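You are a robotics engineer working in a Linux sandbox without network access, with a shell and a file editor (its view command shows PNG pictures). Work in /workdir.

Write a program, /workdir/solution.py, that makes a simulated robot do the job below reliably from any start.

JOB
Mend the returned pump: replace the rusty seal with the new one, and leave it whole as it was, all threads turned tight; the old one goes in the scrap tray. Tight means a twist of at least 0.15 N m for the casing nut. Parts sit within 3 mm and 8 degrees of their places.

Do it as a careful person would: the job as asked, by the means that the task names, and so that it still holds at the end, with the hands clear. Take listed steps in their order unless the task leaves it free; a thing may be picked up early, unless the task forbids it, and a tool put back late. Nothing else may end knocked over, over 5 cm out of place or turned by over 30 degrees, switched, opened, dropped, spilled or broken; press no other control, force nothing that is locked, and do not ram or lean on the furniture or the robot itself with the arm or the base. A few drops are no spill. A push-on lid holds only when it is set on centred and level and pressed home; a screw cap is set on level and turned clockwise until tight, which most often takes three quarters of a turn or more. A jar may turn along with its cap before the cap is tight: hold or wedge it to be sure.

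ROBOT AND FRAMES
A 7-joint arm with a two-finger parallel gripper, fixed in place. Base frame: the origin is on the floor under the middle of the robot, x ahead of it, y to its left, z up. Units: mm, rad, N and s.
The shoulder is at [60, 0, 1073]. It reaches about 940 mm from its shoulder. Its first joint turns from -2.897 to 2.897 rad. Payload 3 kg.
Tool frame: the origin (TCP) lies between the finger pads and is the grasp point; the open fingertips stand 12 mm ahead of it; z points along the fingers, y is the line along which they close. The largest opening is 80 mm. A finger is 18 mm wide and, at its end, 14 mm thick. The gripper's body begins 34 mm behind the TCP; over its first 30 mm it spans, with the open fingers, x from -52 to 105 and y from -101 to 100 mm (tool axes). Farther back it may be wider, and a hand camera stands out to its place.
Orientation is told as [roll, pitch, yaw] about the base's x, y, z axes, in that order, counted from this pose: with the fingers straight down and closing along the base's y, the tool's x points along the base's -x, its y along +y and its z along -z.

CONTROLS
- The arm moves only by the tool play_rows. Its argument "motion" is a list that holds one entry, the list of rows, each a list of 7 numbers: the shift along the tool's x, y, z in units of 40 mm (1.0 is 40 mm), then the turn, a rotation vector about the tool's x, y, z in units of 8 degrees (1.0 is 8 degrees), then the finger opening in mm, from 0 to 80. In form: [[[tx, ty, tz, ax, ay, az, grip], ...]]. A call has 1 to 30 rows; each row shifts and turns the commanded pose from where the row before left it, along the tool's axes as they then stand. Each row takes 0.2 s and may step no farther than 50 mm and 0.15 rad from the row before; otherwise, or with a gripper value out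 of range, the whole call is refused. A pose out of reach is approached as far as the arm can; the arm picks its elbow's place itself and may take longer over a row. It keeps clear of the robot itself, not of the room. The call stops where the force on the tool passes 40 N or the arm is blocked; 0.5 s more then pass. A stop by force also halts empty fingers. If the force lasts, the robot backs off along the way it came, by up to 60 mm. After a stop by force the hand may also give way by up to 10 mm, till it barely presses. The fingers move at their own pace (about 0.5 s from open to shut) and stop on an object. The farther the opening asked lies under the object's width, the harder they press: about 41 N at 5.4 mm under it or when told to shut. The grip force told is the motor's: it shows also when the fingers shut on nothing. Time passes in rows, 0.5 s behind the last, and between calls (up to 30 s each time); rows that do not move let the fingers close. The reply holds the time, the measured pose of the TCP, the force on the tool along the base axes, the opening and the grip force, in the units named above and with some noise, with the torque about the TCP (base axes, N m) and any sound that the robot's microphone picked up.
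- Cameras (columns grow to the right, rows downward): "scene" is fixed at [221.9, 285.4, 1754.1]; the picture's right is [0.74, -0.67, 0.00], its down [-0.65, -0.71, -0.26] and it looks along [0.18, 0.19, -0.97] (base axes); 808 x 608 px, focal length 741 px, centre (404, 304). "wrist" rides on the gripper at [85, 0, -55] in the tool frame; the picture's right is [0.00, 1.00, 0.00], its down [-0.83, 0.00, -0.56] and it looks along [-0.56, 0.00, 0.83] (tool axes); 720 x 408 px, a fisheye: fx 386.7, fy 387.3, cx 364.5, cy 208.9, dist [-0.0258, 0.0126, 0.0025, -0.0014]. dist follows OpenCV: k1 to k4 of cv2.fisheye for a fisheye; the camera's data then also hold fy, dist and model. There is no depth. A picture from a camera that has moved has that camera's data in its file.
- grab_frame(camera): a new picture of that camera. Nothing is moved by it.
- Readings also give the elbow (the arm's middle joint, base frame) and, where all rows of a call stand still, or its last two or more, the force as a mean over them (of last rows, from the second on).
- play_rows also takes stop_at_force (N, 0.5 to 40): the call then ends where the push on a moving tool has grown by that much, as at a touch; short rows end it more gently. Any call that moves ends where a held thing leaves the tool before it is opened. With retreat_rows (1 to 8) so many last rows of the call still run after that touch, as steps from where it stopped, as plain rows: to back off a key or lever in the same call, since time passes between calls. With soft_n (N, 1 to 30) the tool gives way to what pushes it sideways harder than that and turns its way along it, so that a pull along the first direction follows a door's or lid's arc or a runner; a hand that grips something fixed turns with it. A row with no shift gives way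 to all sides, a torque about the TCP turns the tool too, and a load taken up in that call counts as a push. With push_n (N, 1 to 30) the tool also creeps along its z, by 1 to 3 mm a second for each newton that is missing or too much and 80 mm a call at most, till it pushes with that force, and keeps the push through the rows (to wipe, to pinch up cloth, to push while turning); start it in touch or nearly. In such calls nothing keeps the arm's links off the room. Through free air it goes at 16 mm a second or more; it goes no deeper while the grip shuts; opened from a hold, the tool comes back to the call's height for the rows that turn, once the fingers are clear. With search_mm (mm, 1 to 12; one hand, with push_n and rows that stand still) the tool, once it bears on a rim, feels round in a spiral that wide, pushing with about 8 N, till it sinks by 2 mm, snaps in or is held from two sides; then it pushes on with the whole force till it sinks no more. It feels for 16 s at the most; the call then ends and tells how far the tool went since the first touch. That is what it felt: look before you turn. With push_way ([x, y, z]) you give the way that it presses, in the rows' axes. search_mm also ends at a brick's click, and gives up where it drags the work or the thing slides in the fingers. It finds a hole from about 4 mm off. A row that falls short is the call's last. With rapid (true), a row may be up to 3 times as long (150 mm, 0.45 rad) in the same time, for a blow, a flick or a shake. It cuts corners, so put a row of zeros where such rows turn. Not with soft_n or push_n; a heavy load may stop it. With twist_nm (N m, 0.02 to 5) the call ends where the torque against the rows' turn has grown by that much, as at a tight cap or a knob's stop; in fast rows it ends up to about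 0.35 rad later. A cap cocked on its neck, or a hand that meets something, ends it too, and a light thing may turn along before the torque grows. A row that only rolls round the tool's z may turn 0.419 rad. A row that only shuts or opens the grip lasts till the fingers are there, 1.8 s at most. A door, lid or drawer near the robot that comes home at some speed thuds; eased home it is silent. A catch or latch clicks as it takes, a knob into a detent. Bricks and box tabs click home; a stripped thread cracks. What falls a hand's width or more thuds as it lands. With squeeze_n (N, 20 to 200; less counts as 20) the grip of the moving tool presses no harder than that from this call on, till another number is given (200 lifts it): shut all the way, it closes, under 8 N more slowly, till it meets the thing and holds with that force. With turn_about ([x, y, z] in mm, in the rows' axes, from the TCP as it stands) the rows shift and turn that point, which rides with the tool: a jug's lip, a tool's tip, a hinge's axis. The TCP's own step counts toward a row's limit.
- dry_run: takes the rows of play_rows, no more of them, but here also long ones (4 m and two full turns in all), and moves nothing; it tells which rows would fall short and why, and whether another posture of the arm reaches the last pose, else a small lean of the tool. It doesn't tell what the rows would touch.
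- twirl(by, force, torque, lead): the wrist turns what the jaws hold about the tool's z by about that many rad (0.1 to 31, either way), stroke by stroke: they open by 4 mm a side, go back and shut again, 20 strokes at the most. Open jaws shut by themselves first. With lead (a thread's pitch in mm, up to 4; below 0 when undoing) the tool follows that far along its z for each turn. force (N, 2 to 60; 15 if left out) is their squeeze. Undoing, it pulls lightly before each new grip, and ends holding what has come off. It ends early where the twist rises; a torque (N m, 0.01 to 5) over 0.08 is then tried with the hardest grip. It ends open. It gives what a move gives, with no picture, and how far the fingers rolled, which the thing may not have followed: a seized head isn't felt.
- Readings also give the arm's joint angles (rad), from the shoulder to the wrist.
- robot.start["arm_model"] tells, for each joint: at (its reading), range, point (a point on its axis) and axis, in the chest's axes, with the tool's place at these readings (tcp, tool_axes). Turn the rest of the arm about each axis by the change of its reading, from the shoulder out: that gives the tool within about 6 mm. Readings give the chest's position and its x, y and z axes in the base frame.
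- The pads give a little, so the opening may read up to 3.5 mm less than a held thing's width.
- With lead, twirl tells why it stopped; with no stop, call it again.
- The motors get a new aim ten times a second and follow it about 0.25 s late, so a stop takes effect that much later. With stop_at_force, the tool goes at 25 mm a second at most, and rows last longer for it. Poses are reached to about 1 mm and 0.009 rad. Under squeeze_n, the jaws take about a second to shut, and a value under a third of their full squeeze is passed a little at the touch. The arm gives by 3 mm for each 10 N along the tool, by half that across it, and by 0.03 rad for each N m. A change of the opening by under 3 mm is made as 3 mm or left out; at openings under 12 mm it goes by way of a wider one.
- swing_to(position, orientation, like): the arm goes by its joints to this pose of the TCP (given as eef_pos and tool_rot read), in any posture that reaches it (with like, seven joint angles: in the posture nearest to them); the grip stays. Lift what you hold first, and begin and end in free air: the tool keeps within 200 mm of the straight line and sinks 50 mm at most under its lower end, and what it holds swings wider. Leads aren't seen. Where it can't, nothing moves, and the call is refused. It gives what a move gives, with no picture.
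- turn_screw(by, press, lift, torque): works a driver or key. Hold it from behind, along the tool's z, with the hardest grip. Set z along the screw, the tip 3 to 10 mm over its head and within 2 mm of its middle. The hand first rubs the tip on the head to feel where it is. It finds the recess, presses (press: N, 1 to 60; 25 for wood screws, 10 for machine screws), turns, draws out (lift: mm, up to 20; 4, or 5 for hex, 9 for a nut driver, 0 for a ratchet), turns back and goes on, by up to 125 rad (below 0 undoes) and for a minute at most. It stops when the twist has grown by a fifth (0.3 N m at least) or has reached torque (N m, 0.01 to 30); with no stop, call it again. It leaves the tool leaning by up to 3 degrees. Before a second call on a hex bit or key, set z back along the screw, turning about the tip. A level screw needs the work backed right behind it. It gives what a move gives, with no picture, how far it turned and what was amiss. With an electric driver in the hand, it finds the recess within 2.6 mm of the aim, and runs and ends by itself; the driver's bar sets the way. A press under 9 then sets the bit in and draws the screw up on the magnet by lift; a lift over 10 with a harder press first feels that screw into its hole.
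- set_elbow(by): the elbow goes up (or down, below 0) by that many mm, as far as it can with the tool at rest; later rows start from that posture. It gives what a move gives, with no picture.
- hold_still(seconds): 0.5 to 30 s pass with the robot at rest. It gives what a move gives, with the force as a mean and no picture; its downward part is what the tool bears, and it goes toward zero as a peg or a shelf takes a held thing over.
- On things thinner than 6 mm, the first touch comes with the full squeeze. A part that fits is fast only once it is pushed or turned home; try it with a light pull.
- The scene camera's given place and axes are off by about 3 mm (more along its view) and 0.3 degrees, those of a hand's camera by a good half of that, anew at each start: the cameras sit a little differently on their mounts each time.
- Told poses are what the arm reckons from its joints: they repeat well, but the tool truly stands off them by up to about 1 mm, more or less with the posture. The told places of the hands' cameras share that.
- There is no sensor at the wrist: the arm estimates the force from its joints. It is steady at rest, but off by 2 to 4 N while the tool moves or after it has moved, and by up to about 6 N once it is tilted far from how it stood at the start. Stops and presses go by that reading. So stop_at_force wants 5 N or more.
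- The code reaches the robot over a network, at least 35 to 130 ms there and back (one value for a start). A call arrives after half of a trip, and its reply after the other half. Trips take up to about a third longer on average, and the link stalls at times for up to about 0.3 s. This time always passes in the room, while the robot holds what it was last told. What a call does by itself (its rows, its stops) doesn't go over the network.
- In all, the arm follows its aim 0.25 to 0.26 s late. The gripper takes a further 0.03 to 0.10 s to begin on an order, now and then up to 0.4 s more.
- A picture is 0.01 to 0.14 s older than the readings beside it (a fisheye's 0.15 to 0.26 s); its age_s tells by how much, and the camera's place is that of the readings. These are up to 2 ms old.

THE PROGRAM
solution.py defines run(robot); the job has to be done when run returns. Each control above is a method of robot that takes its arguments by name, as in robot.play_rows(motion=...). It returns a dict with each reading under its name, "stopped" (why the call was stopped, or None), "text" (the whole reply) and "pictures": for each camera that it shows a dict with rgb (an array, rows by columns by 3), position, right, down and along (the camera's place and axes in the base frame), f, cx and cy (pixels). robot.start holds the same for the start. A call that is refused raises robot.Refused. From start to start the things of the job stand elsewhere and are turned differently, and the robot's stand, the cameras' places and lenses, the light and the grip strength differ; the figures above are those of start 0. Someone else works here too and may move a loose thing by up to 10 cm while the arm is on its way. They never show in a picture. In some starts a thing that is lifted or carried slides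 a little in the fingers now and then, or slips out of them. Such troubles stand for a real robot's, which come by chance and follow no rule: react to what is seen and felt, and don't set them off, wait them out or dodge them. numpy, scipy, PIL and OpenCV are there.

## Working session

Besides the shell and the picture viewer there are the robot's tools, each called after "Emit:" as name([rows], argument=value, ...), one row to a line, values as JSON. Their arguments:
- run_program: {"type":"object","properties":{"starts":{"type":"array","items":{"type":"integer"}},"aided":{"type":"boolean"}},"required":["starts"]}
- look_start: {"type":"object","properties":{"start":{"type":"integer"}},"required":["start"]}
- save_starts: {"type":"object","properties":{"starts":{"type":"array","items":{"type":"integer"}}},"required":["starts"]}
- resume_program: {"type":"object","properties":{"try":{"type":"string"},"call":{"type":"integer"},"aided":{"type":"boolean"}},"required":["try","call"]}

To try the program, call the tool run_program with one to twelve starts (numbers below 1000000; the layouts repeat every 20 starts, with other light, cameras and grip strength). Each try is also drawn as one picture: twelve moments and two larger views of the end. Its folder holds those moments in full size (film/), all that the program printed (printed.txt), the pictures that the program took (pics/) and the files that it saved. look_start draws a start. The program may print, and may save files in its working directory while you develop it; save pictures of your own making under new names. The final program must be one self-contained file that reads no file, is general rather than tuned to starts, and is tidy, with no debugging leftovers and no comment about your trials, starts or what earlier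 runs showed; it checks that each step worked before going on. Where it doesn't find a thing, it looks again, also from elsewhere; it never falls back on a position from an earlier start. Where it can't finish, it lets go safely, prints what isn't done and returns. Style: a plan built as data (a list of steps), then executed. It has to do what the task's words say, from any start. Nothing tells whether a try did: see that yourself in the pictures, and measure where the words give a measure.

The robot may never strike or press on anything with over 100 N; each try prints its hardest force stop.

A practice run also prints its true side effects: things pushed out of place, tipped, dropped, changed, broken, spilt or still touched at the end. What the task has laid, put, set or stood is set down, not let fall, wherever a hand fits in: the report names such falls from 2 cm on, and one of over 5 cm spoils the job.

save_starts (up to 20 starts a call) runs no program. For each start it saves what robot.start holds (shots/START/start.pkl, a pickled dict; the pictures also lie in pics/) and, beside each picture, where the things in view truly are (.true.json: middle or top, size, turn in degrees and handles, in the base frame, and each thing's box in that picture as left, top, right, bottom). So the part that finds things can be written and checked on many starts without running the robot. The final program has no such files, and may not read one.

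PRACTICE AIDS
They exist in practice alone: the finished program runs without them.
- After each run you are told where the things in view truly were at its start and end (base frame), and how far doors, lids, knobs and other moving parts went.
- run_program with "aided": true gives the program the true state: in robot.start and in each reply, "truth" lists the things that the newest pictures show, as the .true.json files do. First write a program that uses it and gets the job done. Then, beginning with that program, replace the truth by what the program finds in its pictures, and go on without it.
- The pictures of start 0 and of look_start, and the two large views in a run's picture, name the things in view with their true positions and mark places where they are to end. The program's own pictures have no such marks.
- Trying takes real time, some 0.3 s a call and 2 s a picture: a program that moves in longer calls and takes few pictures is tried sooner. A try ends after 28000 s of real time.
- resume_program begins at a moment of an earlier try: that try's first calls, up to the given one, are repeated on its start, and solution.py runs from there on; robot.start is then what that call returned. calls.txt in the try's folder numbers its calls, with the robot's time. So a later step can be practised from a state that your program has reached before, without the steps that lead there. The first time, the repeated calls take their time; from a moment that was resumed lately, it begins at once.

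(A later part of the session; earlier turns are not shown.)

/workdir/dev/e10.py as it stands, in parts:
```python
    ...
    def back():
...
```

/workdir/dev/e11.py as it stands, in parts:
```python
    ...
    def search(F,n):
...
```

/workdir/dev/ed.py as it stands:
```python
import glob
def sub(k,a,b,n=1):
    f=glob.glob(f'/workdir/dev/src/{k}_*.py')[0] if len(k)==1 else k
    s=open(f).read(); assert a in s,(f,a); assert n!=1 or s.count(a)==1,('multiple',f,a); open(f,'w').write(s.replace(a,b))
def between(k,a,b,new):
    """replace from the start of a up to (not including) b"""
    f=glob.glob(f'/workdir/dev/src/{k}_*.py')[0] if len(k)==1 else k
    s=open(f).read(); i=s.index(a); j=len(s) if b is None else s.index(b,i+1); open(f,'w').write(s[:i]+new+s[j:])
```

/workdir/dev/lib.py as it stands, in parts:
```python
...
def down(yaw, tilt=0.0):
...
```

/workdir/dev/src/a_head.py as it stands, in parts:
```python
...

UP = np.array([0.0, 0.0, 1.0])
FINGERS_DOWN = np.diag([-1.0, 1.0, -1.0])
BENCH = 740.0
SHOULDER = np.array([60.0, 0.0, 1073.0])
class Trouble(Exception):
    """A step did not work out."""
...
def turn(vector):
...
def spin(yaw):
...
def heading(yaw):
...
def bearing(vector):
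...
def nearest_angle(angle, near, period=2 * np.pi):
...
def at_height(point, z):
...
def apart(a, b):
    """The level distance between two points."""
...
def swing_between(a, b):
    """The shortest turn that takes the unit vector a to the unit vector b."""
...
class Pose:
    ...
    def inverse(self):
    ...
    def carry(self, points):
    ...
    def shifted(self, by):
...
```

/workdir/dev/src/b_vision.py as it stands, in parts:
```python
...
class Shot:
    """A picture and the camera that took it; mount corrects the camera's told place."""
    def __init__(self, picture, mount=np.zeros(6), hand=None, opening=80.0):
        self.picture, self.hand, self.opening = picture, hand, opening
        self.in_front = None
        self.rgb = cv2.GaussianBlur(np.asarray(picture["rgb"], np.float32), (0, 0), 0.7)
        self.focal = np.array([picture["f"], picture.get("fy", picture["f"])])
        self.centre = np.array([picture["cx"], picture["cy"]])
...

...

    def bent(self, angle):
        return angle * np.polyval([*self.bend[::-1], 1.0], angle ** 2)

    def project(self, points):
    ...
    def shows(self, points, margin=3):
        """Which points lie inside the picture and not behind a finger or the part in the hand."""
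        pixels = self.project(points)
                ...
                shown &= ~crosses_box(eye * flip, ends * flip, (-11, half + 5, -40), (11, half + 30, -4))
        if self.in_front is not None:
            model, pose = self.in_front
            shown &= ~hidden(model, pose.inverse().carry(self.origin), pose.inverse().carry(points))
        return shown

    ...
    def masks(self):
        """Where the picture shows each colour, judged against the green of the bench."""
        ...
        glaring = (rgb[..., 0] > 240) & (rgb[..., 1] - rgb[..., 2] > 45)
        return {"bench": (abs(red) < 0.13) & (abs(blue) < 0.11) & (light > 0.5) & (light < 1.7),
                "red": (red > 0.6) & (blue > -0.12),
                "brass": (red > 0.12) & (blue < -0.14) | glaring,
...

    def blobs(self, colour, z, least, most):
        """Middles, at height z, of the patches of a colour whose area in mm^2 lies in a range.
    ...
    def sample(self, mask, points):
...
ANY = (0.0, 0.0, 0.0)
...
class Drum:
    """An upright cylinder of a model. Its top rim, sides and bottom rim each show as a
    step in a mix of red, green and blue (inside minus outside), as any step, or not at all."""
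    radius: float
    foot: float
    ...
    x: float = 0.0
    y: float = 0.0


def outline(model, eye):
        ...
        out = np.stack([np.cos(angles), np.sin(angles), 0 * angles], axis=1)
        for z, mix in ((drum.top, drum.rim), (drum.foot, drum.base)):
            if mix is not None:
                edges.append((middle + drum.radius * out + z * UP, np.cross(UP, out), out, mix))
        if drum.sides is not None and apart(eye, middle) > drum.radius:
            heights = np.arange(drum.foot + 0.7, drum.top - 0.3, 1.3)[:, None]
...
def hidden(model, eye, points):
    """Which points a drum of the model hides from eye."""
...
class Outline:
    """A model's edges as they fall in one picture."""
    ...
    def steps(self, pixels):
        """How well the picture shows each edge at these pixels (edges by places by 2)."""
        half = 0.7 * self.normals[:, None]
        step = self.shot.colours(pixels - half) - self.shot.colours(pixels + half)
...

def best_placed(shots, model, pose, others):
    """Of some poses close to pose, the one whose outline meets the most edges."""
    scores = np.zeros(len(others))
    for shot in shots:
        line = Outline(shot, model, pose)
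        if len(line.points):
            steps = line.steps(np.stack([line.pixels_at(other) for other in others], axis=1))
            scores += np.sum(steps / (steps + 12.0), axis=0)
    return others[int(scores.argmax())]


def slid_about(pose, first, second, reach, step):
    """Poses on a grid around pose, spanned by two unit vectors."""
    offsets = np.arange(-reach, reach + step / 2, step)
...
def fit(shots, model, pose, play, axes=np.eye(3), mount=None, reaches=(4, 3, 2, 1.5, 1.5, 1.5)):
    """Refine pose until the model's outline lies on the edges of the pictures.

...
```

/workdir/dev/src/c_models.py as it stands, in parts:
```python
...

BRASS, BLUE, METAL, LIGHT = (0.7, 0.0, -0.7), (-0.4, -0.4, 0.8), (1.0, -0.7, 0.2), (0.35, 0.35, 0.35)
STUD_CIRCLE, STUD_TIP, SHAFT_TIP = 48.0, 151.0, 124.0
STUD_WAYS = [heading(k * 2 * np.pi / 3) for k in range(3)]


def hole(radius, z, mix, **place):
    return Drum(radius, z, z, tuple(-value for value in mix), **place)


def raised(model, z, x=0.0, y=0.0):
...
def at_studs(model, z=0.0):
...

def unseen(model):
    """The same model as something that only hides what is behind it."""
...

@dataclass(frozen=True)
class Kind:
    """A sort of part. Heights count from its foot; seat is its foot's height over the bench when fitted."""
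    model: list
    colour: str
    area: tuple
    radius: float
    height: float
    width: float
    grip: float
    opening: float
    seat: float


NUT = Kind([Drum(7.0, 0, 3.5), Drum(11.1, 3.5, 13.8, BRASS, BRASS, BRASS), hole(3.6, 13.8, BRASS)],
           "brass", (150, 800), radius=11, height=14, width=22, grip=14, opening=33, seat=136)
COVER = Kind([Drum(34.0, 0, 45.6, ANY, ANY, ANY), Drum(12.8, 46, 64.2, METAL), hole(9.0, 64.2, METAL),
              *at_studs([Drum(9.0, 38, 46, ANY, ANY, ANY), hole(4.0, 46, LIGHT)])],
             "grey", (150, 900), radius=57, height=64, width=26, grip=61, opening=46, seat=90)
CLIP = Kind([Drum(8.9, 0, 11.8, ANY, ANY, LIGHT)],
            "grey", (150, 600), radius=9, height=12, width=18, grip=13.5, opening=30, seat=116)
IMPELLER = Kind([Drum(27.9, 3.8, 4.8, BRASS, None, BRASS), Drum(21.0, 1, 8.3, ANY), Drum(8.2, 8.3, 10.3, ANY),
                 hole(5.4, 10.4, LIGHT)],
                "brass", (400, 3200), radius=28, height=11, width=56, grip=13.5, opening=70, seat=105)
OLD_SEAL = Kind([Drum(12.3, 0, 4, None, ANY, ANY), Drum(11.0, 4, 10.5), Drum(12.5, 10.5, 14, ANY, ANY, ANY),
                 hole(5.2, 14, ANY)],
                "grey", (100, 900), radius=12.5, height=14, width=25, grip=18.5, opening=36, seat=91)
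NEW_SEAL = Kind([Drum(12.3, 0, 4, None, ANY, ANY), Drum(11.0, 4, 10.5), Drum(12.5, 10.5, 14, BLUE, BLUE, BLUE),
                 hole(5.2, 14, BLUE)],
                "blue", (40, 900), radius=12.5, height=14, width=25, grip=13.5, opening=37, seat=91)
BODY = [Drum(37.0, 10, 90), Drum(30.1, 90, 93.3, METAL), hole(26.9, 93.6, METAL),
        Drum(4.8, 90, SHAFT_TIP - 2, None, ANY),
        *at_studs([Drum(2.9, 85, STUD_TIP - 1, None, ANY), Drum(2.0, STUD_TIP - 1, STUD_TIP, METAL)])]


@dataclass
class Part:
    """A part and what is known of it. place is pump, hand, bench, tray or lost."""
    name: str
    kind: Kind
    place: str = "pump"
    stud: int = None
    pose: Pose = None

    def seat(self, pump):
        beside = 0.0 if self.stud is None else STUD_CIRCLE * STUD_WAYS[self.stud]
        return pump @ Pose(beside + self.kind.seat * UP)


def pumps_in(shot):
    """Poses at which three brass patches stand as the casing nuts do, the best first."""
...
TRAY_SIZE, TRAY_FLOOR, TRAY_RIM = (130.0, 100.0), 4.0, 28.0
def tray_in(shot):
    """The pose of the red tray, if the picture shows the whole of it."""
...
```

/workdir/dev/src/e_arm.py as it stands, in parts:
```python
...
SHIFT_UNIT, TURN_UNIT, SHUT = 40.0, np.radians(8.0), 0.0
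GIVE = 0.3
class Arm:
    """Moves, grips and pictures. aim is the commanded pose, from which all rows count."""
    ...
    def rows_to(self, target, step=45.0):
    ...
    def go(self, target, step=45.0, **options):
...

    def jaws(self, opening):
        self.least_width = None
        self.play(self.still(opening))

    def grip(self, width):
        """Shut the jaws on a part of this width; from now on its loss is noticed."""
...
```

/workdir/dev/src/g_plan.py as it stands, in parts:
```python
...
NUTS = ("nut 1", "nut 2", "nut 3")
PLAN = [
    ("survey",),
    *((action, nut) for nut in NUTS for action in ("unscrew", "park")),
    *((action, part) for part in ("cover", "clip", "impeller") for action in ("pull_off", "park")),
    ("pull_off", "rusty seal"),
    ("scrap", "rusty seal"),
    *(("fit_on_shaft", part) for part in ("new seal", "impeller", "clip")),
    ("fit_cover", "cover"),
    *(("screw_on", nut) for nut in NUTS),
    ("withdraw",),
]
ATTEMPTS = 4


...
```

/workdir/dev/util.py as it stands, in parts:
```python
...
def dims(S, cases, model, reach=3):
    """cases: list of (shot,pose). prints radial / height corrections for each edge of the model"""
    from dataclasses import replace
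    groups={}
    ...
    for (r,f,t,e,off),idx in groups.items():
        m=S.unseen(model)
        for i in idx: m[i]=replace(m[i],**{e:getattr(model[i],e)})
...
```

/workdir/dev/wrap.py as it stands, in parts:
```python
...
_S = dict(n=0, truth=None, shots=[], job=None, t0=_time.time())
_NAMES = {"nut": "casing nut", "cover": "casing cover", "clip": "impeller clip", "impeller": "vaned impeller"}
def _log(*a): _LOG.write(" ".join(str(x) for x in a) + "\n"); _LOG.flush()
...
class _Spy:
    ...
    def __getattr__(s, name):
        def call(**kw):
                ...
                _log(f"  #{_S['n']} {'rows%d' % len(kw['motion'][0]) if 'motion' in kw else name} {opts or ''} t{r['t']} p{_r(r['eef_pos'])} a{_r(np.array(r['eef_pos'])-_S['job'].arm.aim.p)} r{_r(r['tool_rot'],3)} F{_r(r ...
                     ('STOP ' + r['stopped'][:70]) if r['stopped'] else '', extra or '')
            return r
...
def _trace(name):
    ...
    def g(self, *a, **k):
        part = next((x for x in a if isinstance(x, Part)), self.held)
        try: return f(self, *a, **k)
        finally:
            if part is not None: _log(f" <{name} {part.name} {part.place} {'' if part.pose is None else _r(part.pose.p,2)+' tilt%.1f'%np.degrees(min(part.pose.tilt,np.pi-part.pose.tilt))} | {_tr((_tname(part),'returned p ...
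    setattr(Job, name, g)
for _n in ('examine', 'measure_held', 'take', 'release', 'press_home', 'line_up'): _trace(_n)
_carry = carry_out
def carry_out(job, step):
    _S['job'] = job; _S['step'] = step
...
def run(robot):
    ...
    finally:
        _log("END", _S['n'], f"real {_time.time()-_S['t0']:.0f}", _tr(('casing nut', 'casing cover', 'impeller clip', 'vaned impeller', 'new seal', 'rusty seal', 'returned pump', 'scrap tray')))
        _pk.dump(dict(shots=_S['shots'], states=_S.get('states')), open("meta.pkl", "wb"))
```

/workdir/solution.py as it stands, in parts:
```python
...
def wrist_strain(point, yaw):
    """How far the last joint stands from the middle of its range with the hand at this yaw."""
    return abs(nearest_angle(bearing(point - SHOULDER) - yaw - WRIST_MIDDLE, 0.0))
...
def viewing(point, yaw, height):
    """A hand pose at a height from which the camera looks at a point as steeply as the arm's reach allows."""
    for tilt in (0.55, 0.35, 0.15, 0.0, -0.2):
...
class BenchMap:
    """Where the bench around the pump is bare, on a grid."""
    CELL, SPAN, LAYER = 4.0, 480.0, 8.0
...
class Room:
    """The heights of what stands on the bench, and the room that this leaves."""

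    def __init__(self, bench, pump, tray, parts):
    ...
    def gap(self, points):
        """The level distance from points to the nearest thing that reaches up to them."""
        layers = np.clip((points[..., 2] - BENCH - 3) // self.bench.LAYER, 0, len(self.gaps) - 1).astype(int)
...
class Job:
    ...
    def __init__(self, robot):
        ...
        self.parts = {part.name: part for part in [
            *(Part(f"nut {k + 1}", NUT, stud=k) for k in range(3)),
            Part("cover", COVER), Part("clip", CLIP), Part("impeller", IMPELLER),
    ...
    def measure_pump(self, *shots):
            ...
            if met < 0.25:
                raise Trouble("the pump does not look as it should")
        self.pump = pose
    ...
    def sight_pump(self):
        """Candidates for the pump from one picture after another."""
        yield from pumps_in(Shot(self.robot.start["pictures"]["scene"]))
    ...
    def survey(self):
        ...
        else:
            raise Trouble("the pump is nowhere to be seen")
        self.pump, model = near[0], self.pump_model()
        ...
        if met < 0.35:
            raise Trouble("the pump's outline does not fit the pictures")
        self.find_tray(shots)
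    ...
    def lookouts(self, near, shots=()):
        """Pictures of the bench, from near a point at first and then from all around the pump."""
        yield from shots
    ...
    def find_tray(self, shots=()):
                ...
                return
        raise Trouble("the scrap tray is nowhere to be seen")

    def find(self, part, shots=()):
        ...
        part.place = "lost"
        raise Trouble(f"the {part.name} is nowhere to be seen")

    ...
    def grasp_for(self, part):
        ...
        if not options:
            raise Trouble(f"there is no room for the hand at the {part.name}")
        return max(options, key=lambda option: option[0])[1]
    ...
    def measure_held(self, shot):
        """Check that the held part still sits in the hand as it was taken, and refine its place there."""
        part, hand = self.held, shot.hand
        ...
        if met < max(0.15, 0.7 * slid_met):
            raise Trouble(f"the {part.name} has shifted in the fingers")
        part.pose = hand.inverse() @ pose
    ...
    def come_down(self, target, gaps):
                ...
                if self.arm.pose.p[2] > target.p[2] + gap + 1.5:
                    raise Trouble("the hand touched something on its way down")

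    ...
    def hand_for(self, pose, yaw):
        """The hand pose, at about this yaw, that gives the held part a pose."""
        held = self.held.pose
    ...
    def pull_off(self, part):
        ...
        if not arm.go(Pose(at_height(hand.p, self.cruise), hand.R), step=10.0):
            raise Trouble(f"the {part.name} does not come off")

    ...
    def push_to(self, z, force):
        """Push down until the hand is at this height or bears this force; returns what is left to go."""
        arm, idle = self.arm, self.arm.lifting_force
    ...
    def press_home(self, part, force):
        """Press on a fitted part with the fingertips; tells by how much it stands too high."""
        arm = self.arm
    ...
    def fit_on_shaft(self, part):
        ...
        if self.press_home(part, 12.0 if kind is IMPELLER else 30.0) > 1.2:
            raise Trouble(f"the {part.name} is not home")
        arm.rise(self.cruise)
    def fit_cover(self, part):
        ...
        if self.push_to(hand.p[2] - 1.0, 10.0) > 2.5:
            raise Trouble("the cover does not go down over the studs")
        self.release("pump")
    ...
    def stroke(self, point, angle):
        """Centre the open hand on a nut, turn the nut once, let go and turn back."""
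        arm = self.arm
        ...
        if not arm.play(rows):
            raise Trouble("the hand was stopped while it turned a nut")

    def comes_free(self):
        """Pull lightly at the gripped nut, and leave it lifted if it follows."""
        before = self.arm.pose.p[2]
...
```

View /workdir/dev/o.png

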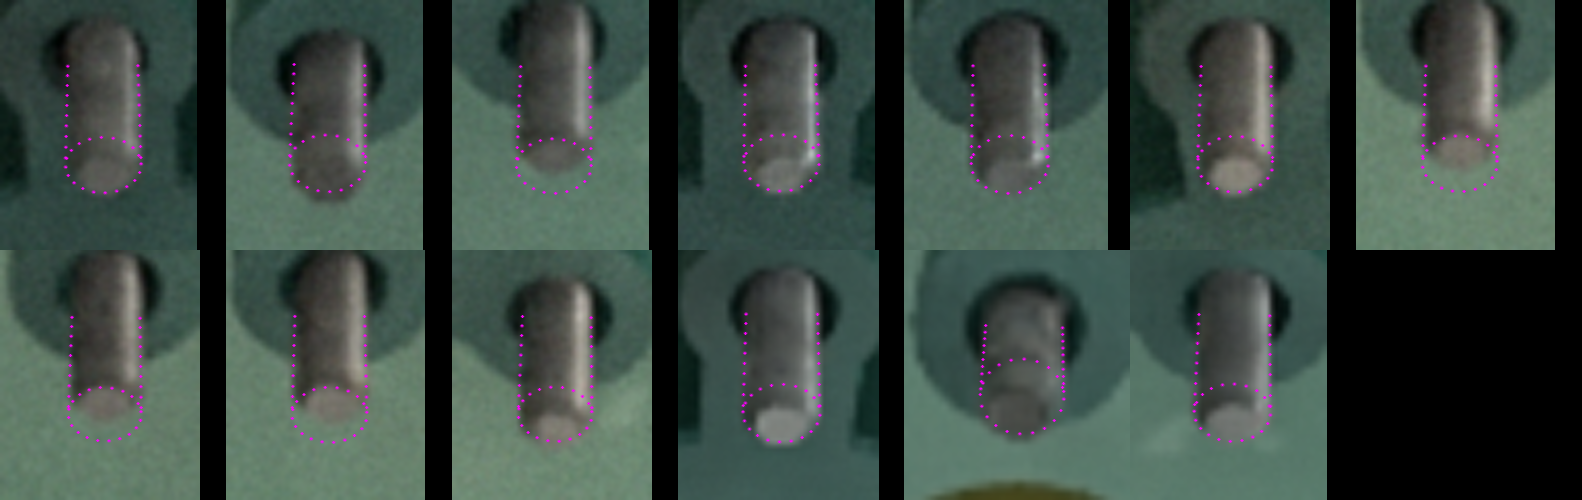

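```bash
cd /workdir/dev && cp -r src src_024 && grep -h "heard" ../runs/024_*/log.txt | sed 's/.*heard/heard/' | sort | uniq -c; grep -A22 "park nut 3: the part" ../runs/024_start9/log.txt | grep "<exam" | cut -c1-200; grep -A22 "cover: the part slipped" ../runs/024_start19/log.txt | grep "<exam" | cut -c1-200
python3 - <<'EOF'
from ed import *
# ---- vision
sub('a','UP = np.array([0.0, 0.0, 1.0])','X, Y, UP = np.eye(3)')
sub('a','from dataclasses import','from copy import copy\nfrom dataclasses import')
sub('b','''        self.in_front = None
''','''        self.in_front, self.blur = [], 0.7
''')
sub('b','(0, 0), 0.7)\n        self.focal','(0, 0), self.blur)\n        self.focal')
sub('b','''    def bent(self, angle):''','''    def softened(self, blur):
        """The same picture with broad edges, for a coarse search."""
        soft = copy(self)
        soft.rgb, soft.blur = cv2.GaussianBlur(self.rgb, (0, 0), blur), blur
        return soft

    def bent(self, angle):''')
sub('b','''        if self.in_front is not None:
            model, pose = self.in_front
''','''        for model, pose in self.in_front:
''')
sub('b','not behind a finger or the part in the hand','not behind a finger or a model in front')
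sub('b','half = 0.7 * self.normals[:, None]','half = self.shot.blur * self.normals[:, None]')
sub('b','''inside minus outside), as any step, or not at all."""''','''inside minus outside), as any step, or not at all.
    Of a blunt rim only the far half shows."""''')
sub('b','''    y: float = 0.0
''','''    y: float = 0.0
    blunt: bool = False
''')
sub('b','''        for z, mix in ((drum.top, drum.rim), (drum.foot, drum.base)):
            if mix is not None:
                edges.append((middle + drum.radius * out + z * UP, np.cross(UP, out), out, mix))
''','''        far = out @ (eye - middle) < drum.radius
        for z, mix, ways in ((drum.top, drum.rim, out[far] if drum.blunt and eye[2] > drum.top else out),
                             (drum.foot, drum.base, out)):
            if mix is not None:
                edges.append((middle + drum.radius * ways + z * UP, np.cross(UP, ways), ways, mix))
''')
between('b','def best_placed','def slid_about','''def best_placed(shots, model, pose, others):
    """Of some poses close to pose, the one whose outline the pictures support best, and that support."""
    places, frames = np.array([other.p for other in others]), np.array([other.R for other in others])
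    support = np.zeros(len(others))
    for shot in shots:
        line = Outline(shot, model, pose)
        if len(line.points):
            steps = line.steps(shot.project(np.einsum("kij,nj->nki", frames, line.points) + places))
            support += np.sum(steps / (steps + 12.0) - 0.3, axis=0)
    return others[int(support.argmax())], float(support.max())


''')
sub('b','''        return {"bench": (abs(red) < 0.13) & (abs(blue) < 0.11) & (light > 0.5) & (light < 1.7),
''','''        bench = (abs(red) < 0.13) & (abs(blue) < 0.11) & (light > 0.5) & (light < 1.7)
        return {"bench": bench,
                "other": ~bench,
''')
# ---- models
between('c','BRASS, BLUE','def hole','''BRASS, BLUE, METAL, LIGHT = (0.7, 0.0, -0.7), (-0.4, -0.4, 0.8), (1.0, -0.7, 0.2), (0.35, 0.35, 0.35)
NOT_GREEN = (0.9, -1.1, 0.2)
STUD_CIRCLE, STUD_TIP, SHAFT_TIP = 48.0, 151.0, 124.0
STUD_WAYS = [heading(k * 2 * np.pi / 3) for k in range(3)]
PLATE_SIZE, PLATE_TOP = (124.0, 124.0), 6.0
UPRIGHT, LYING, UPSIDE_DOWN = (0.0, 0.0), (np.pi / 2, np.pi / 3), (np.pi, 0.0)


''')
between('c','def unseen','@dataclass\nclass Part','''@dataclass(frozen=True)
class Kind:
    """A sort of part. Heights count from its foot."""
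    model: list
    colours: tuple          # the masks in which it is spotted
    area: tuple             # the least and most that it covers there, in mm^2
    seat: float             # the height of its foot over the bench when it is fitted
    holds: tuple            # heights and widths at which the pads can take it, the usual one first
    steady: float           # the tilt from which it still falls back on its foot
    rests: tuple = (UPRIGHT, LYING, UPSIDE_DOWN)

    @cached_property
    def points(self):
        return np.array([(drum.x, drum.y, z) + drum.radius * heading(angle) for drum in self.model
                         for z in (drum.foot, drum.top) for angle in np.arange(24) * np.pi / 12])

    @property
    def height(self):
        return self.points[:, 2].max()

    @property
    def radius(self):
        return np.linalg.norm(self.points[:, :2], axis=1).max()

    @property
    def grip(self):
        return self.holds[0][0] + PAD

    @property
    def width(self):
        return self.holds[0][1]

    def resting(self, frame, spot):
        """The pose, turned as frame is, with the middle over a spot and the lowest point level with it."""
        middle = frame[:, 2] * self.height / 2
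        return Pose(spot - at_height(middle, (self.points @ frame[2]).min()), frame)


def seal(top):
    return [Drum(12.3, 0, 4, None, ANY, ANY), Drum(11.0, 4, 10.5), Drum(12.5, 10.5, 14, top, top, top),
            hole(5.2, 14, top), hole(5.2, 0, ANY)]


PAD = 8.0
NUT = Kind([Drum(7.0, 0, 3.5, None, None, ANY), Drum(11.1, 3.5, 13.8, BRASS, BRASS, BRASS),
            hole(3.6, 13.8, BRASS), hole(3.6, 0, BRASS)],
           ("brass",), (100, 800), seat=136, holds=((6, 22), (9, 22)), steady=0.45)
COVER = Kind([Drum(34.0, 0, 45.6, ANY, ANY, ANY), Drum(12.8, 46, 64.2, METAL), hole(9.0, 64.2, METAL),
              hole(31.0, 0, ANY), *at_studs([Drum(9.0, 38, 46, ANY, ANY, ANY), hole(4.0, 46, LIGHT)])],
             ("other", "grey"), (300, 12000), seat=90, holds=((53, 26), (57, 26), (26, 68), (18, 68)), steady=0.45,
             rests=(UPRIGHT, LYING, UPSIDE_DOWN, (2.43, np.pi / 3), *product((2.68,), (-0.7, 0.0, 0.7))))
CLIP = Kind([Drum(8.9, 0, 11.3, ANY, ANY, ANY, blunt=True), hole(5.0, 0, LIGHT)],
            ("grey", "other"), (100, 700), seat=116, holds=((5.5, 18),), steady=0.6)
IMPELLER = Kind([Drum(27.9, 3.8, 4.8, BRASS, None, BRASS), Drum(21.0, 0, 8.3, ANY, None, ANY),
                 Drum(8.2, 8.3, 10.6, ANY), hole(5.4, 10.6, LIGHT), hole(5.4, 0, LIGHT)],
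                ("brass",), (400, 3400), seat=105, holds=((5.5, 56),), steady=1.33)
OLD_SEAL = Kind(seal(ANY), ("other", "grey"), (150, 1000), seat=91, holds=((10.5, 25), (7, 25)), steady=0.7)
NEW_SEAL = Kind(seal(BLUE), ("blue", "other"), (40, 1000), seat=91, holds=((5.5, 25), (7, 25)), steady=0.7)
STUD = [Drum(3.0, 137, STUD_TIP - 0.8, NOT_GREEN, NOT_GREEN, blunt=True)]
BODY = [Drum(37.0, 10, 90), Drum(30.1, 90, 93.3, METAL), hole(26.9, 93.6, METAL),
        Drum(4.8, 90, SHAFT_TIP - 2, None, ANY), *at_studs([Drum(2.9, 85, 137, None, ANY), *STUD])]


''')
sub('c','''    pose: Pose = None
''','''    pose: Pose = None

    @property
    def middle(self):
        return self.pose.carry(self.kind.height / 2 * UP)
''')
sub('c','place is pump, hand, bench, tray or lost."""','place is pump, hand, bench, tray or lost.\n    In the hand its pose counts from the hand\'s."""')
open('util.py','a').write('''
def _unseen(model):
    from dataclasses import replace
    return [replace(d, rim=None, sides=None, base=None) for d in model]
''')
sub('util.py','S.unseen(model)','_unseen(model)')
EOF
cat > src/d_map.py <<'EOF'


# ---------------------------------------------------------- room for the hand

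WRIST_MIDDLE, WRIST_EASY = -0.8, 2.4
YAWS = np.arange(24) * np.pi / 12


def hand_pose(point, yaw, tilt=0.0):
    """The hand with its fingers down; a positive tilt raises the camera's side."""
    return Pose(np.asarray(point, float), spin(yaw) @ FINGERS_DOWN @ turn(tilt * Y))


def hand_yaw(pose):
    return bearing(pose.R[:, 1]) - np.pi / 2


def wrist_strain(point, yaw):
    """How far the last joint stands from the middle of its range with the hand at this yaw."""
    return abs(nearest_angle(bearing(point - SHOULDER) - yaw - WRIST_MIDDLE, 0.0))


def within_reach(hand):
    wrist = hand.p - 210 * hand.axis
    return (np.linalg.norm(wrist - SHOULDER) < 755 and apart(wrist, SHOULDER) > 230
            and hand.axis @ heading(bearing(hand.p - SHOULDER)) > -0.6
            and wrist_strain(hand.p, hand_yaw(hand)) < WRIST_EASY)


def viewing(point, yaw, height):
    """A hand pose at a height from which the camera looks at a point as steeply as the arm's reach allows."""
    for pull_in, tilt in product(np.arange(0, 400, 25), (0.55, 0.35, 0.15, 0.0)):
        frame = hand_pose(point, yaw, tilt).R
        eye, sight = frame @ (85.0, 0.0, -55.0), frame @ (-0.56, 0.0, 0.83)
        inward = heading(bearing(point - SHOULDER)) * np.sign(500 - apart(point, SHOULDER))
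        hand = Pose(point + pull_in * inward - eye + sight * (height + eye[2] - point[2]) / sight[2], frame)
        if within_reach(hand):
            return hand
    raise Trouble("the arm cannot look at that place")


def box_points(x, y, z):
    return list(product(*(np.linspace(low, high, int((high - low) / 12) + 2) for low, high in (x, y)), z))


HAND_BODY = np.array(box_points((-17, 17), (-101, 101), (-34,)) + box_points((-31, 31), (-103, 103), (-50, -100))
                     + box_points((-52, -29), (-45, 45), (-44, -82)) + box_points((30, 105), (-25, 25), (-48, -82))
                     + box_points((-50, 95), (-50, 50), (-105, -170)))
FINGER = np.array(box_points((-9, 9), (0, 14), (12,)) + box_points((-11, 11), (0, 28), (-12,)))


def opening_for(width):
    return min(width + 12.0, 80.0)


def hand_points(opening):
    finger = FINGER + opening / 2 * Y
    return np.concatenate([HAND_BODY, finger, finger * (1, -1, 1)])


def hand_floor(hand):
    """The highest floor that the hand stays clear of."""
    return min(hand.carry(HAND_BODY)[:, 2].min() - 4.0, hand.carry(FINGER)[:, 2].min() - 1.4)


def fouls(hand, opening, points):
    """Whether the open hand would touch any of these points on its way down."""
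    x, y, z = np.concatenate([hand.shifted(lift * UP).inverse().carry(points) for lift in range(0, 50, 10)]).T
    return bool(np.any((z < -31) & (abs(x) < 35) | (abs(x) < 12) & (abs(y) > opening / 2 - 2) & (z < 14)))


def landing(kind, held):
    """How to put down a held part so that it comes to rest upright, or else on its side.

    Returns a cost, the hand's pose at yaw 0 over a floor at the origin, and how far the part then has to fall.
    """
    options = []
    for tilt in np.arange(-14, 28) * 0.05:
        hand = hand_pose(np.zeros(3), 0.0, tilt)
        pose = hand @ held
        rest = hand.shifted(kind.resting(pose.R, np.zeros(3)).p - pose.p)
        fall = max(-hand_floor(rest), 0.0)
        cost = 15 * pose.tilt if pose.tilt < kind.steady else 80 + 80 * abs(pose.tilt - np.pi / 2)
        options.append((cost + 2.5 * fall, rest.shifted(fall * UP), fall))
    return min(options, key=lambda option: option[0])


class BenchMap:
    """Where the bench around the pump is bare, on a grid."""
    CELL, SPAN, LAYER = 4.0, 480.0, 8.0

    def __init__(self, middle):
        offsets = np.arange(-self.SPAN, self.SPAN, self.CELL)
        self.points = at_height(middle, BENCH) + np.stack(
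            [*np.meshgrid(offsets, offsets, indexing="ij"), np.zeros((len(offsets),) * 2)], axis=-1)
        self.bare = self.distances(middle) < 105

    def add(self, shot):
        count, labels, stats, _ = cv2.connectedComponentsWithStats(shot.masks["bench"].astype(np.uint8))
        wide = (stats[:, cv2.CC_STAT_AREA] > 0.03 * labels.size) & (np.arange(count) > 0)
        self.bare |= shot.sample(wide[labels], self.points) & shot.shows(self.points)

    def cells(self, points):
        index = np.rint((np.asarray(points)[..., :2] - self.points[0, 0, :2]) / self.CELL).astype(int)
        return tuple(np.moveaxis(np.clip(index, 0, len(self.bare) - 1), -1, 0))

    def distances(self, point):
        return np.linalg.norm(self.points[..., :2] - point[:2], axis=-1)

    def inside(self, pose, size):
        return over(pose, size, self.points)


def over(pose, size, points):
    """Which points lie over a rectangle of this size."""
    return np.all(np.abs(pose.inverse().carry(points)[..., :2]) < np.array(size) / 2, axis=-1)


class Room:
    """The heights of what stands on the bench, and the room that this leaves.
    Whatever is neither bare bench nor known is taken to rise steeply from its edge."""

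    def __init__(self, bench, pump, tray, parts):
        self.bench = bench
        patches, _ = ndimage.label(~ndimage.binary_closing(bench.bare, iterations=2))
        foreign = (patches > 0) & (np.bincount(patches.ravel())[patches] * bench.CELL ** 2 > 1200)
        self.from_edge = ndimage.distance_transform_edt(~foreign) * bench.CELL
        heights = 12.0 * foreign + 2.0 * bench.CELL * ndimage.distance_transform_edt(foreign)
        from_pump = bench.distances(pump.p)
        terminal_box = pump @ Pose(-46.0 * X)
        raised_areas = [(bench.inside(pump, PLATE_SIZE), PLATE_TOP), (from_pump < 50, 24.0), (from_pump < 41, 155.0),
                        (bench.inside(terminal_box, (22, 46)), 72.0),
                        *((bench.distances(pump.carry(STUD_CIRCLE * way)) < 12, 155.0) for way in STUD_WAYS)]
        if tray is not None:
            walls = bench.inside(tray, TRAY_SIZE) & ~bench.inside(tray, np.subtract(TRAY_SIZE, 12))
            raised_areas.append((walls, TRAY_RIM))
        for part in parts:
            points = part.pose.carry(part.kind.points)
            extent = np.linalg.norm((points - part.middle)[:, :2], axis=1).max()
            raised_areas.append((bench.distances(part.middle) < extent + 1, points[:, 2].max() - BENCH + 1))
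        for area, height in raised_areas:
            heights[area] = np.maximum(heights[area], height)
        self.gaps = np.stack([ndimage.distance_transform_edt(heights <= level) * bench.CELL - bench.CELL / 2
                              for level in np.arange(0.0, 280.0, bench.LAYER)])

    def gap(self, points):
        """The level distance from points to the nearest thing that reaches up to them."""
        layers = np.clip((points[..., 2] - BENCH - 2) // self.bench.LAYER, 0, len(self.gaps) - 1).astype(int)
        return self.gaps[(layers, *self.bench.cells(points))]

    def gap_of_hand(self, hand, opening):
        return float(self.gap(hand.carry(hand_points(opening))).min()) if within_reach(hand) else -1.0
EOF
cat > src/f_job.py <<'EOF'


# ------------------------------------------------------------------ looking

CRUISE, CRUISE_WITH_COVER, OVERLOOK = BENCH + 200, BENCH + 235, BENCH + 330


class Lookout:
    """What is known of the bench, and the ways to learn it."""

    def __init__(self, robot):
        self.robot, self.arm = robot, Arm(robot)
        self.pump = self.tray = self.bench = self.held = None
        self.parts = {part.name: part for part in [
            *(Part(f"nut {k + 1}", NUT, stud=k) for k in range(3)),
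            Part("cover", COVER), Part("clip", CLIP), Part("impeller", IMPELLER),
            Part("rusty seal", OLD_SEAL), Part("new seal", NEW_SEAL, "lost")]}

    @property
    def level(self):
        return self.pump.p[2]

    @property
    def cruise(self):
        return CRUISE_WITH_COVER if self.held is not None and self.held.kind is COVER else CRUISE

    def placed(self, place, without=None):
        return [part for part in self.parts.values() if part.place == place and part is not without]

    def room(self, without=None):
        return Room(self.bench, self.pump, self.tray, self.placed("bench", without))

    def floor_at(self, spot):
        """The point under a spot on which a loose part rests."""
        on_plate, in_tray = over(self.pump, np.add(PLATE_SIZE, 8), spot), over(self.tray, TRAY_SIZE, spot)
        return at_height(spot, self.level + (PLATE_TOP if on_plate else TRAY_FLOOR if in_tray else 0.0))

    def stud_yaw(self, offset):
        """Of the hand's yaws that stand at an offset to a stud, the easiest for the wrist."""
        return min((self.pump.yaw + bearing(way) + offset for way in STUD_WAYS),
                   key=lambda yaw: wrist_strain(self.pump.p, yaw + 0.5))

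    def overlook(self, point, yaw, height=OVERLOOK):
        self.arm.travel(viewing(at_height(point, BENCH), yaw, height), height)
        return self.arm.look()

    def pump_model(self):
        model = list(BODY)
        for part in self.placed("pump"):
            model += raised(part.kind.model, part.kind.seat, *part.seat(Pose(np.zeros(3))).p[:2])
        return model

    def measure_pump(self, shot):
        model, play = self.pump_model(), (1.5, 1.5, 0, 0, 0, 0.03)
        pose, met = fit([shot], model, self.pump, play, reaches=(6, 4, 3, 2, 1.5, 1.5))
        if met < 0.25:
            turned = [Pose(self.pump.p, spin(yaw) @ self.pump.R) for yaw in np.arange(-0.3, 0.31, 0.02)]
            pose, _ = best_placed([shot], model, self.pump,
                                  [other for pose in turned for other in slid_about(pose, X, Y, 4, 1)])
            pose, met = fit([shot], model, pose, play)
            if met < 0.25:
                raise Trouble("the pump does not look as it should")
        self.pump = pose

    def look_at_pump(self, yaw):
        self.arm.travel(hand_pose(at_height(self.pump.p, self.cruise), yaw), self.cruise)
        shot = self.arm.look()
        self.measure_pump(shot)
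        return shot

    def height_on_pump(self, part, shot):
        """How far over its seat a part sits on its shaft or stud, or None if it is not there."""
        seat, model = part.seat(self.pump), part.kind.model
        shot.in_front = [([drum for drum in self.pump_model() if drum.top > part.kind.seat + 20], self.pump)]
        pose, _ = best_placed([shot], model, seat, [seat.shifted(lift * UP) for lift in np.arange(-1, 36, 0.3)])
        pose, met = fit([shot], model, pose, (0.3, 0.3, 1.0, 0, 0, 0))
        return pose.p[2] - seat.p[2] if met > 0.35 else None

    def sight_pump(self):
        """Candidates for the pump from one picture after another."""
        yield from pumps_in(Shot(self.robot.start["pictures"]["scene"]))
        for sweep in (0.0, 0.6, 1.1, -0.6):
            yield from pumps_in(self.overlook(SHOULDER + 480 * heading(sweep), sweep, BENCH + 450))
            yield from pumps_in(self.arm.look("scene"))

    def survey(self):
        """Find the pump, set the hand's camera right on it, map the bench and find the tray and the new seal."""
        for sighting in self.sight_pump():
            ahead = bearing(sighting.p - SHOULDER)
            far = [self.overlook(sighting.p, ahead)]
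            near = [pose for pose in pumps_in(far[0]) if apart(pose.p, sighting.p) < 60]
            if near:
                break
        else:
            raise Trouble("the pump is nowhere to be seen")
        far += [self.overlook(near[0].p + 110 * heading(ahead + way), ahead + yaw)
                for way, yaw in ((1.6, -1.4), (3.1, 0.0), (-1.6, 1.6))]
        close = []
        for yaw, aside, height in ((2.9, 0, 210), (1.5, 60, 225), (1.5, -60, 225), (0.0, 0, 210), (-1.5, 0, 210)):
            point = at_height(near[0].p, BENCH + height) + aside * heading(ahead + yaw + np.pi / 2)
            self.arm.travel(hand_pose(point, ahead + yaw), CRUISE)
            close.append(self.arm.look())
        model = self.pump_model()
        pose, _ = best_placed(close, model, near[0], slid_about(near[0], X, Y, 6, 1))
        pose, met = fit(close + far, model, pose, (3, 3, 2, 0, 0, 0.05), mount=self.arm.mount,
                        reaches=(9, 7, 5, 4, 3, 2, 1.5, 1.5, 1.5))
        if met < 0.35:
            raise Trouble("the pump's outline does not fit the pictures")
        self.pump, self.bench = square_to_plate(pose, far), BenchMap(pose.p)
        for shot in far + [Shot(self.robot.start["pictures"]["scene"])]:
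            self.bench.add(shot)
        self.find_tray(far)
        self.bench.bare |= self.bench.inside(self.tray, np.add(TRAY_SIZE, 30))
        self.find(self.parts["new seal"], far)

    def lookouts(self, near, shots=()):
        """Pictures of the bench, from near a point at first and then from all around the pump."""
        yield from shots
        if near is not None:
            for yaw in (0.0, 1.5):
                yield self.overlook(near, bearing(near - SHOULDER) + yaw)
        ahead = bearing(self.pump.p - SHOULDER)
        for way, yaw in ((1.6, 0.0), (3.1, 1.5), (-1.6, 0.0), (-1.6, -1.3), (0.0, 1.5), (1.6, 1.5)):
            point = self.pump.p + (190 if way else 120) * heading(ahead + way)
            yield self.overlook(point, bearing(point - SHOULDER) + yaw)
            yield self.arm.look("scene")

    def find_tray(self, shots=()):
        for shot in self.lookouts(None if self.tray is None else self.tray.p, shots):
            tray = tray_in(shot)
            if tray is not None and apart(tray.p, self.pump.p) < 480:
                self.tray = tray
                return shot
        raise Trouble("the scrap tray is nowhere to be seen")

    def find(self, part, shots=()):
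        """Search for a part, beginning where it was last."""
        kind, last = part.kind, None if part.pose is None else part.middle
        part.place = "lost"
        if last is not None and apart(last, part.seat(self.pump).p) < 10:
            if self.height_on_pump(part, self.look_at_pump(self.stud_yaw(np.pi))) is not None:
                part.place = "pump"
                return
        room, tried = self.room(), []
        others = [other for other in self.placed("bench") + self.placed("tray")]
        for shot in self.lookouts(last, shots):
            shot.in_front = [(PUMP_BULK, self.pump)]
            for colour in kind.colours:
                spots = shot.blobs(colour, self.level + 0.6 * kind.height, *kind.area)
                for spot in sorted(spots, key=lambda spot: apart(spot, self.pump.p if last is None else last)):
                    known = any(apart(spot, other.middle) < other.kind.radius for other in others
                                if other.kind.radius > 0.7 * kind.radius)
                    if known or room.from_edge[self.bench.cells(spot)] < 6 or apart(spot, self.pump.p) < 50:
                        continue
                    if all(apart(spot, other) > 12 for other in tried):
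                        tried.append(spot)
                        if self.identify(part, spot, room):
                            return
        raise Trouble(f"the {part.name} is nowhere to be seen")

    def close_views(self, spot, room):
        """Two pictures of a spot, from as near as there is room and from different sides."""
        shots, into_pump = [], self.pump.inverse()
        for lift, yaw in product((65, 110, 160, 210), sorted(YAWS, key=lambda yaw: wrist_strain(spot, yaw))):
            hand = hand_pose(spot + lift * UP, yaw)
            eye = into_pump.carry(hand.carry((85.0, 0.0, -55.0)))
            if (all(abs(nearest_angle(yaw - hand_yaw(shot.hand), 0.0)) > 1.0 for shot in shots)
                    and room.gap_of_hand(hand, 80.0) > 8 and not hidden(PUMP_BULK, eye, into_pump.carry([spot]))[0]):
                self.arm.travel(hand, CRUISE)
                self.arm.jaws(80.0)
                shots.append(self.arm.look())
                shots[-1].in_front = [(PUMP_BULK, self.pump)]
                if len(shots) == 2:
                    break
        return shots

    def identify(self, part, spot, room):
        """Look whether a part lies near a spot, and which way up."""
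        shots = self.close_views(at_height(spot, self.level + part.kind.height), room)
        pose, met = lying_pose(shots, part.kind, self.floor_at(spot))
        if met > 0.36:
            part.place, part.pose = "bench", pose
        return met > 0.36


def square_to_plate(pump, shots):
    """The pump's pose, turned by whole studs so that its axes are those of its base plate."""
    def bench_in_corners(pose):
        corners = pose.carry([[(x, y, PLATE_TOP) for x, y in product((-58, -50, 50, 58), repeat=2)]])
        return sum(np.sum(shot.sample(shot.masks["bench"], corners) & shot.shows(corners)) for shot in shots)
    return min((Pose(pump.p, spin(bearing(way)) @ pump.R) for way in STUD_WAYS), key=bench_in_corners)


def lying_pose(shots, kind, spot):
    """Of the ways in which a part can rest near a spot, the one that the pictures show, and the share of edges met."""
    large = kind is COVER
    soft = [shot.softened(3.0 if large else 1.5) for shot in shots]
    found = []
    for tilt, roll in kind.rests:
        flat = tilt in (0.0, np.pi)
        guesses = []
        for yaw in (YAWS if not flat else YAWS[:8] if large else YAWS[:1]):
            pose = kind.resting(spin(yaw) @ turn(tilt * Y) @ spin(roll), spot)
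            guesses.append(best_placed(soft, kind.model, pose, slid_about(pose, X, Y, *((40, 2.5) if large else (14, 1)))))
        lean = 0.15 if large and tilt else 0.03
        for pose, _ in sorted(guesses, key=lambda guess: -guess[1])[:3]:
            pose, met = fit(shots, kind.model, pose, (3, 3, 20 * lean, lean, lean, 0.15),
                            reaches=(7, 5, 4, 3, 2, 1.5, 1.5, 1.5))
            found.append((best_placed(shots, kind.model, pose, [pose])[1], pose, met))
    return max(found, key=lambda entry: entry[0])[1:]


# ----------------------------------------------------------------- handling

PICK_TILTS = (0.0, -0.2, 0.2, -0.35, 0.35, -0.5, 0.55, -0.6, 0.7, 0.85, 1.0)


class Handler(Lookout):
    """Takes parts from the bench and sets them down."""

    def grasp_for(self, part):
        """The hand pose and the width at which to take a part from the bench.
        An upright part is taken with the least lean, any other so that it can be turned upright."""
        kind, pose, room = part.kind, part.pose, self.room(without=part)
        points, upright = pose.carry(kind.points), pose.tilt < 0.2
        if 0.2 < pose.tilt < np.pi - 0.2:
            yaws = bearing(pose.axis) + np.array([0.0, np.pi])
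        else:
            yaws = (pose.yaw if kind is COVER else self.stud_yaw(np.pi)) + YAWS
        options = []
        for (height, width), tilt in product(kind.holds[:1] if upright else kind.holds, PICK_TILTS):
            for index, yaw in enumerate(yaws):
                hand = hand_pose(pose.carry(height * UP), yaw, tilt)
                hand = hand.shifted(-PAD * hand.axis)
                needed = max(points[:, 2].min() - hand_floor(hand), 0.0)
                for lift in (needed, needed + 3.5):
                    lifted = hand.shifted(lift * UP)
                    gap = room.gap_of_hand(lifted, opening_for(width))
                    if lift < 9 and gap > 4 and not fouls(lifted, opening_for(width), points):
                        if upright:
                            cost = 150 * abs(tilt) + (12 * (index % 8 > 0) if kind is COVER else 0.05 * index)
                        else:
                            cost = landing(kind, lifted.inverse() @ pose)[0] + wrist_strain(hand.p, yaw)
                        options.append((cost + 2 * lift - min(gap, 18), lifted, width))
                        break
        if not options:
            raise Trouble(f"there is no room for the hand at the {part.name}")
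        return min(options, key=lambda option: option[0])[1:]

    def examine(self, part):
        """Measure an upright part from just above the place where it should be; tells whether it is there."""
        kind, (hand, width) = part.kind, self.grasp_for(part)
        self.arm.travel(hand.shifted(60 * UP), self.cruise)
        self.arm.jaws(opening_for(width))
        shots = [self.arm.look()]
        shots[0].in_front = [(PUMP_BULK, self.pump)]
        pose, _ = best_placed(shots, kind.model, part.pose, slid_about(part.pose, X, Y, 10, 0.7))
        pose, met = fit(shots, kind.model, pose, (2, 2, 0.3, 0, 0, 0.1 * (kind is COVER)))
        if met > 0.36:
            part.pose = pose
        return met > 0.36

    def measure_held(self, shot):
        """Check that the held part still sits in the hand as it was taken, and refine its place there."""
        part, hand = self.held, shot.hand
        model, taken, twist = part.kind.model, hand @ part.pose, 0.03 * (part.kind is COVER)
        pad = hand.carry(PAD * UP)
        tipped = [Pose(pad + frame @ (taken.p - pad), frame @ taken.R)
                  for frame in (turn(hand.R[:, 1] * angle) for angle in np.arange(-0.24, 0.25, 0.04))]
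        slid, _ = best_placed([shot], model, taken,
                              [other for pose in tipped for other in slid_about(pose, hand.R[:, 0], hand.axis, 7, 0.5)])
        _, slid_met = fit([shot], model, slid, (1.5, 1, 1.5, 0, 0.05, twist), hand.R)
        pose, met = fit([shot], model, taken, (0.7, 1, 0.2, 0, 0.003, twist), hand.R)
        if met < max(0.15, 0.65 * slid_met):
            raise Trouble(f"the {part.name} has shifted in the fingers")
        part.pose = hand.inverse() @ pose
        shot.in_front = [(model, pose)]

    def take(self, part, pose, width):
        self.arm.grip(width)
        self.held, part.place, part.pose = part, "hand", self.arm.pose.inverse() @ pose

    def release(self, place):
        part, self.held = self.held, None
        part.place, part.pose = place, self.arm.pose @ part.pose
        self.arm.jaws(opening_for(self.arm.width + 1.0))

    def come_down(self, target, gaps):
        """Approach slowly from above, in stages."""
        for gap in gaps:
            if not self.arm.go(target.shifted(gap * UP), step=12.0 if gap > 5 else 3.0, stop_at_force=10):
                if self.arm.pose.p[2] > target.p[2] + gap + 1.5:
                    raise Trouble("the hand touched something on its way down")

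    def pick_up(self, part):
        if part.pose.tilt < 0.2 and not self.examine(part):
            self.find(part)
        hand, width = self.grasp_for(part)
        part.place = "lost"
        self.arm.travel(hand.shifted(60 * UP), self.cruise)
        self.arm.jaws(opening_for(width))
        self.come_down(hand, (22, 7, 0))
        self.take(part, part.pose, width)
        self.arm.reach(self.arm.aim.shifted(25 * UP), within=5.0)

    def fetch(self, part):
        """Get a part upright into the upright hand, setting it down and taking it anew as often as that needs.
        Tells whether it is in the hand; a lost part may also turn up on the pump."""
        for _ in range(16):
            if part.place == "lost":
                self.find(part)
            elif part.place == "bench":
                self.pick_up(part)
            elif part.place == "hand" and part.pose.tilt < np.pi - 0.08:
                self.park()
            else:
                return part.place == "hand"
        raise Trouble(f"the {part.name} cannot be set upright")

    def free_spots(self, part):
        """Places on the bench near the pump that leave room around a part and its neighbours, the best first."""
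        kind, room, points = part.kind, self.room(), self.bench.points
        from_pump, from_shoulder = self.bench.distances(self.pump.p), self.bench.distances(SHOULDER)
        lack = (np.maximum(kind.radius + 45 - room.gap(points), 0) + np.maximum(kind.radius + 80 - room.from_edge, 0)
                + np.maximum(kind.radius + 140 - from_pump, 0) + np.maximum(abs(from_shoulder - 540) - 170, 0))
        for other in self.placed("bench"):
            if COVER in (kind, other.kind):
                lack += np.maximum(150 - self.bench.distances(other.middle), 0)
        cost = np.where(over(self.tray, TRAY_SIZE, points), np.inf, from_pump + 8 * lack)[::3, ::3]
        return [at_height(point, self.level) for point in points[::3, ::3].reshape(-1, 3)[cost.argsort(axis=None)[:300]]]

    def set_down(self, spots):
        """Put the held part on the first of these spots at which the hand has room."""
        arm, part, room = self.arm, self.held, self.room()
        _, rest, fall = landing(part.kind, part.pose)
        start, opening = hand_yaw(arm.aim), opening_for(arm.width + 1.0)
        for spot in spots:
            hands = [Pose(spot, spin(start + yaw)) @ rest for yaw in YAWS]
            gaps = np.array([room.gap_of_hand(hand, opening) for hand in hands])
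            if gaps.max() > 8:
                break
        else:
            raise Trouble(f"there is no room to put the {part.name} down")
        hand = hands[int(np.argmax(np.minimum(gaps, 22) - np.abs(np.pi - np.abs(YAWS - np.pi))))]
        arm.travel(hand.shifted(40 * UP), self.cruise)
        self.come_down(hand, (14,))
        for _ in range(4):
            before = arm.pose.p[2]
            arm.go(hand.shifted(-4 * UP * (fall < 0.5)), step=1.3, stop_at_force=6)
            if arm.pose.p[2] < hand.p[2] + 1.5 or arm.pose.p[2] > before - 0.6:
                break
        self.release("bench")
        if part.pose.tilt < 0.1 and fall < 2.0:
            part.pose = Pose(at_height(part.pose.p, spot[2]), spin(part.pose.yaw))
        else:
            part.place = "lost"
        arm.reach(arm.aim.shifted((part.kind.height + 25) * UP), within=8.0)

    def park(self):
        self.set_down(self.free_spots(self.held))


# ------------------------------------------------------------------- repair

FINGERTIP = 12.3
PITCH, THREAD, STROKE, TIGHT = 1.0, 6.0, 4.7, 0.18
WRIST_HIGH, WRIST_LOW = 1.5, -3.1
PROBES = [np.zeros(3), *(0.8 * heading(k * np.pi / 3) for k in (0, 2, 4, 1, 3, 5))]


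class Job(Handler):
    """The steps of the repair. Each goes by where its part is, so that it can be tried again after a mishap."""

    def take_off(self, part):
        """Take a part off the pump and lay it aside."""
        if part.place == "lost":
            self.find(part)
        if part.place == "pump":
            self.unscrew(part) if part.kind is NUT else self.pull_off(part)
        if part.place == "hand":
            self.park()

    def scrap(self, part):
        """Take a part off the pump and put it into the tray."""
        if part.place == "lost":
            self.find(part)
        if part.place == "pump":
            self.pull_off(part)
        elif part.place == "bench" and not over(self.tray, TRAY_SIZE, part.middle):
            self.pick_up(part)
        if part.place == "hand":
            self.find_tray()
            self.set_down([self.tray.carry((x, y, 0)) + (self.level - BENCH + TRAY_FLOOR) * UP
                           for x, y in product((0, 15, -15, 30, -30), (0, 12, -12))])
        self.find_tray()
        if not over(self.tray, np.subtract(TRAY_SIZE, 15), part.middle):
            raise Trouble(f"the {part.name} is not in the tray")
        part.place = "tray"

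    def pull_off(self, part):
        kind, arm = part.kind, self.arm
        yaw = self.stud_yaw(0.0 if kind is COVER else np.pi)
        self.look_at_pump(yaw)
        arm.jaws(opening_for(kind.width + 2.0 * (kind is IMPELLER)))
        seat = part.seat(self.pump)
        hand = hand_pose(seat.p + kind.grip * UP, nearest_angle(self.pump.yaw, yaw, np.pi / 3))
        arm.reach(at_least(hand, self.level + STUD_TIP + 22))
        self.come_down(hand, (18, 6, 0))
        self.take(part, seat, kind.width)
        arm.nudge(-14.0, step=2.0)
        if not arm.go(Pose(at_height(hand.p, self.cruise), hand.R), step=10.0):
            raise Trouble(f"the {part.name} does not come off")

    def hand_for(self, pose, yaw):
        """The hand pose, at about this yaw, that gives the held part a pose."""
        held, upright = self.held.pose, hand_pose(pose.p, yaw).R
        if self.held.kind is COVER:
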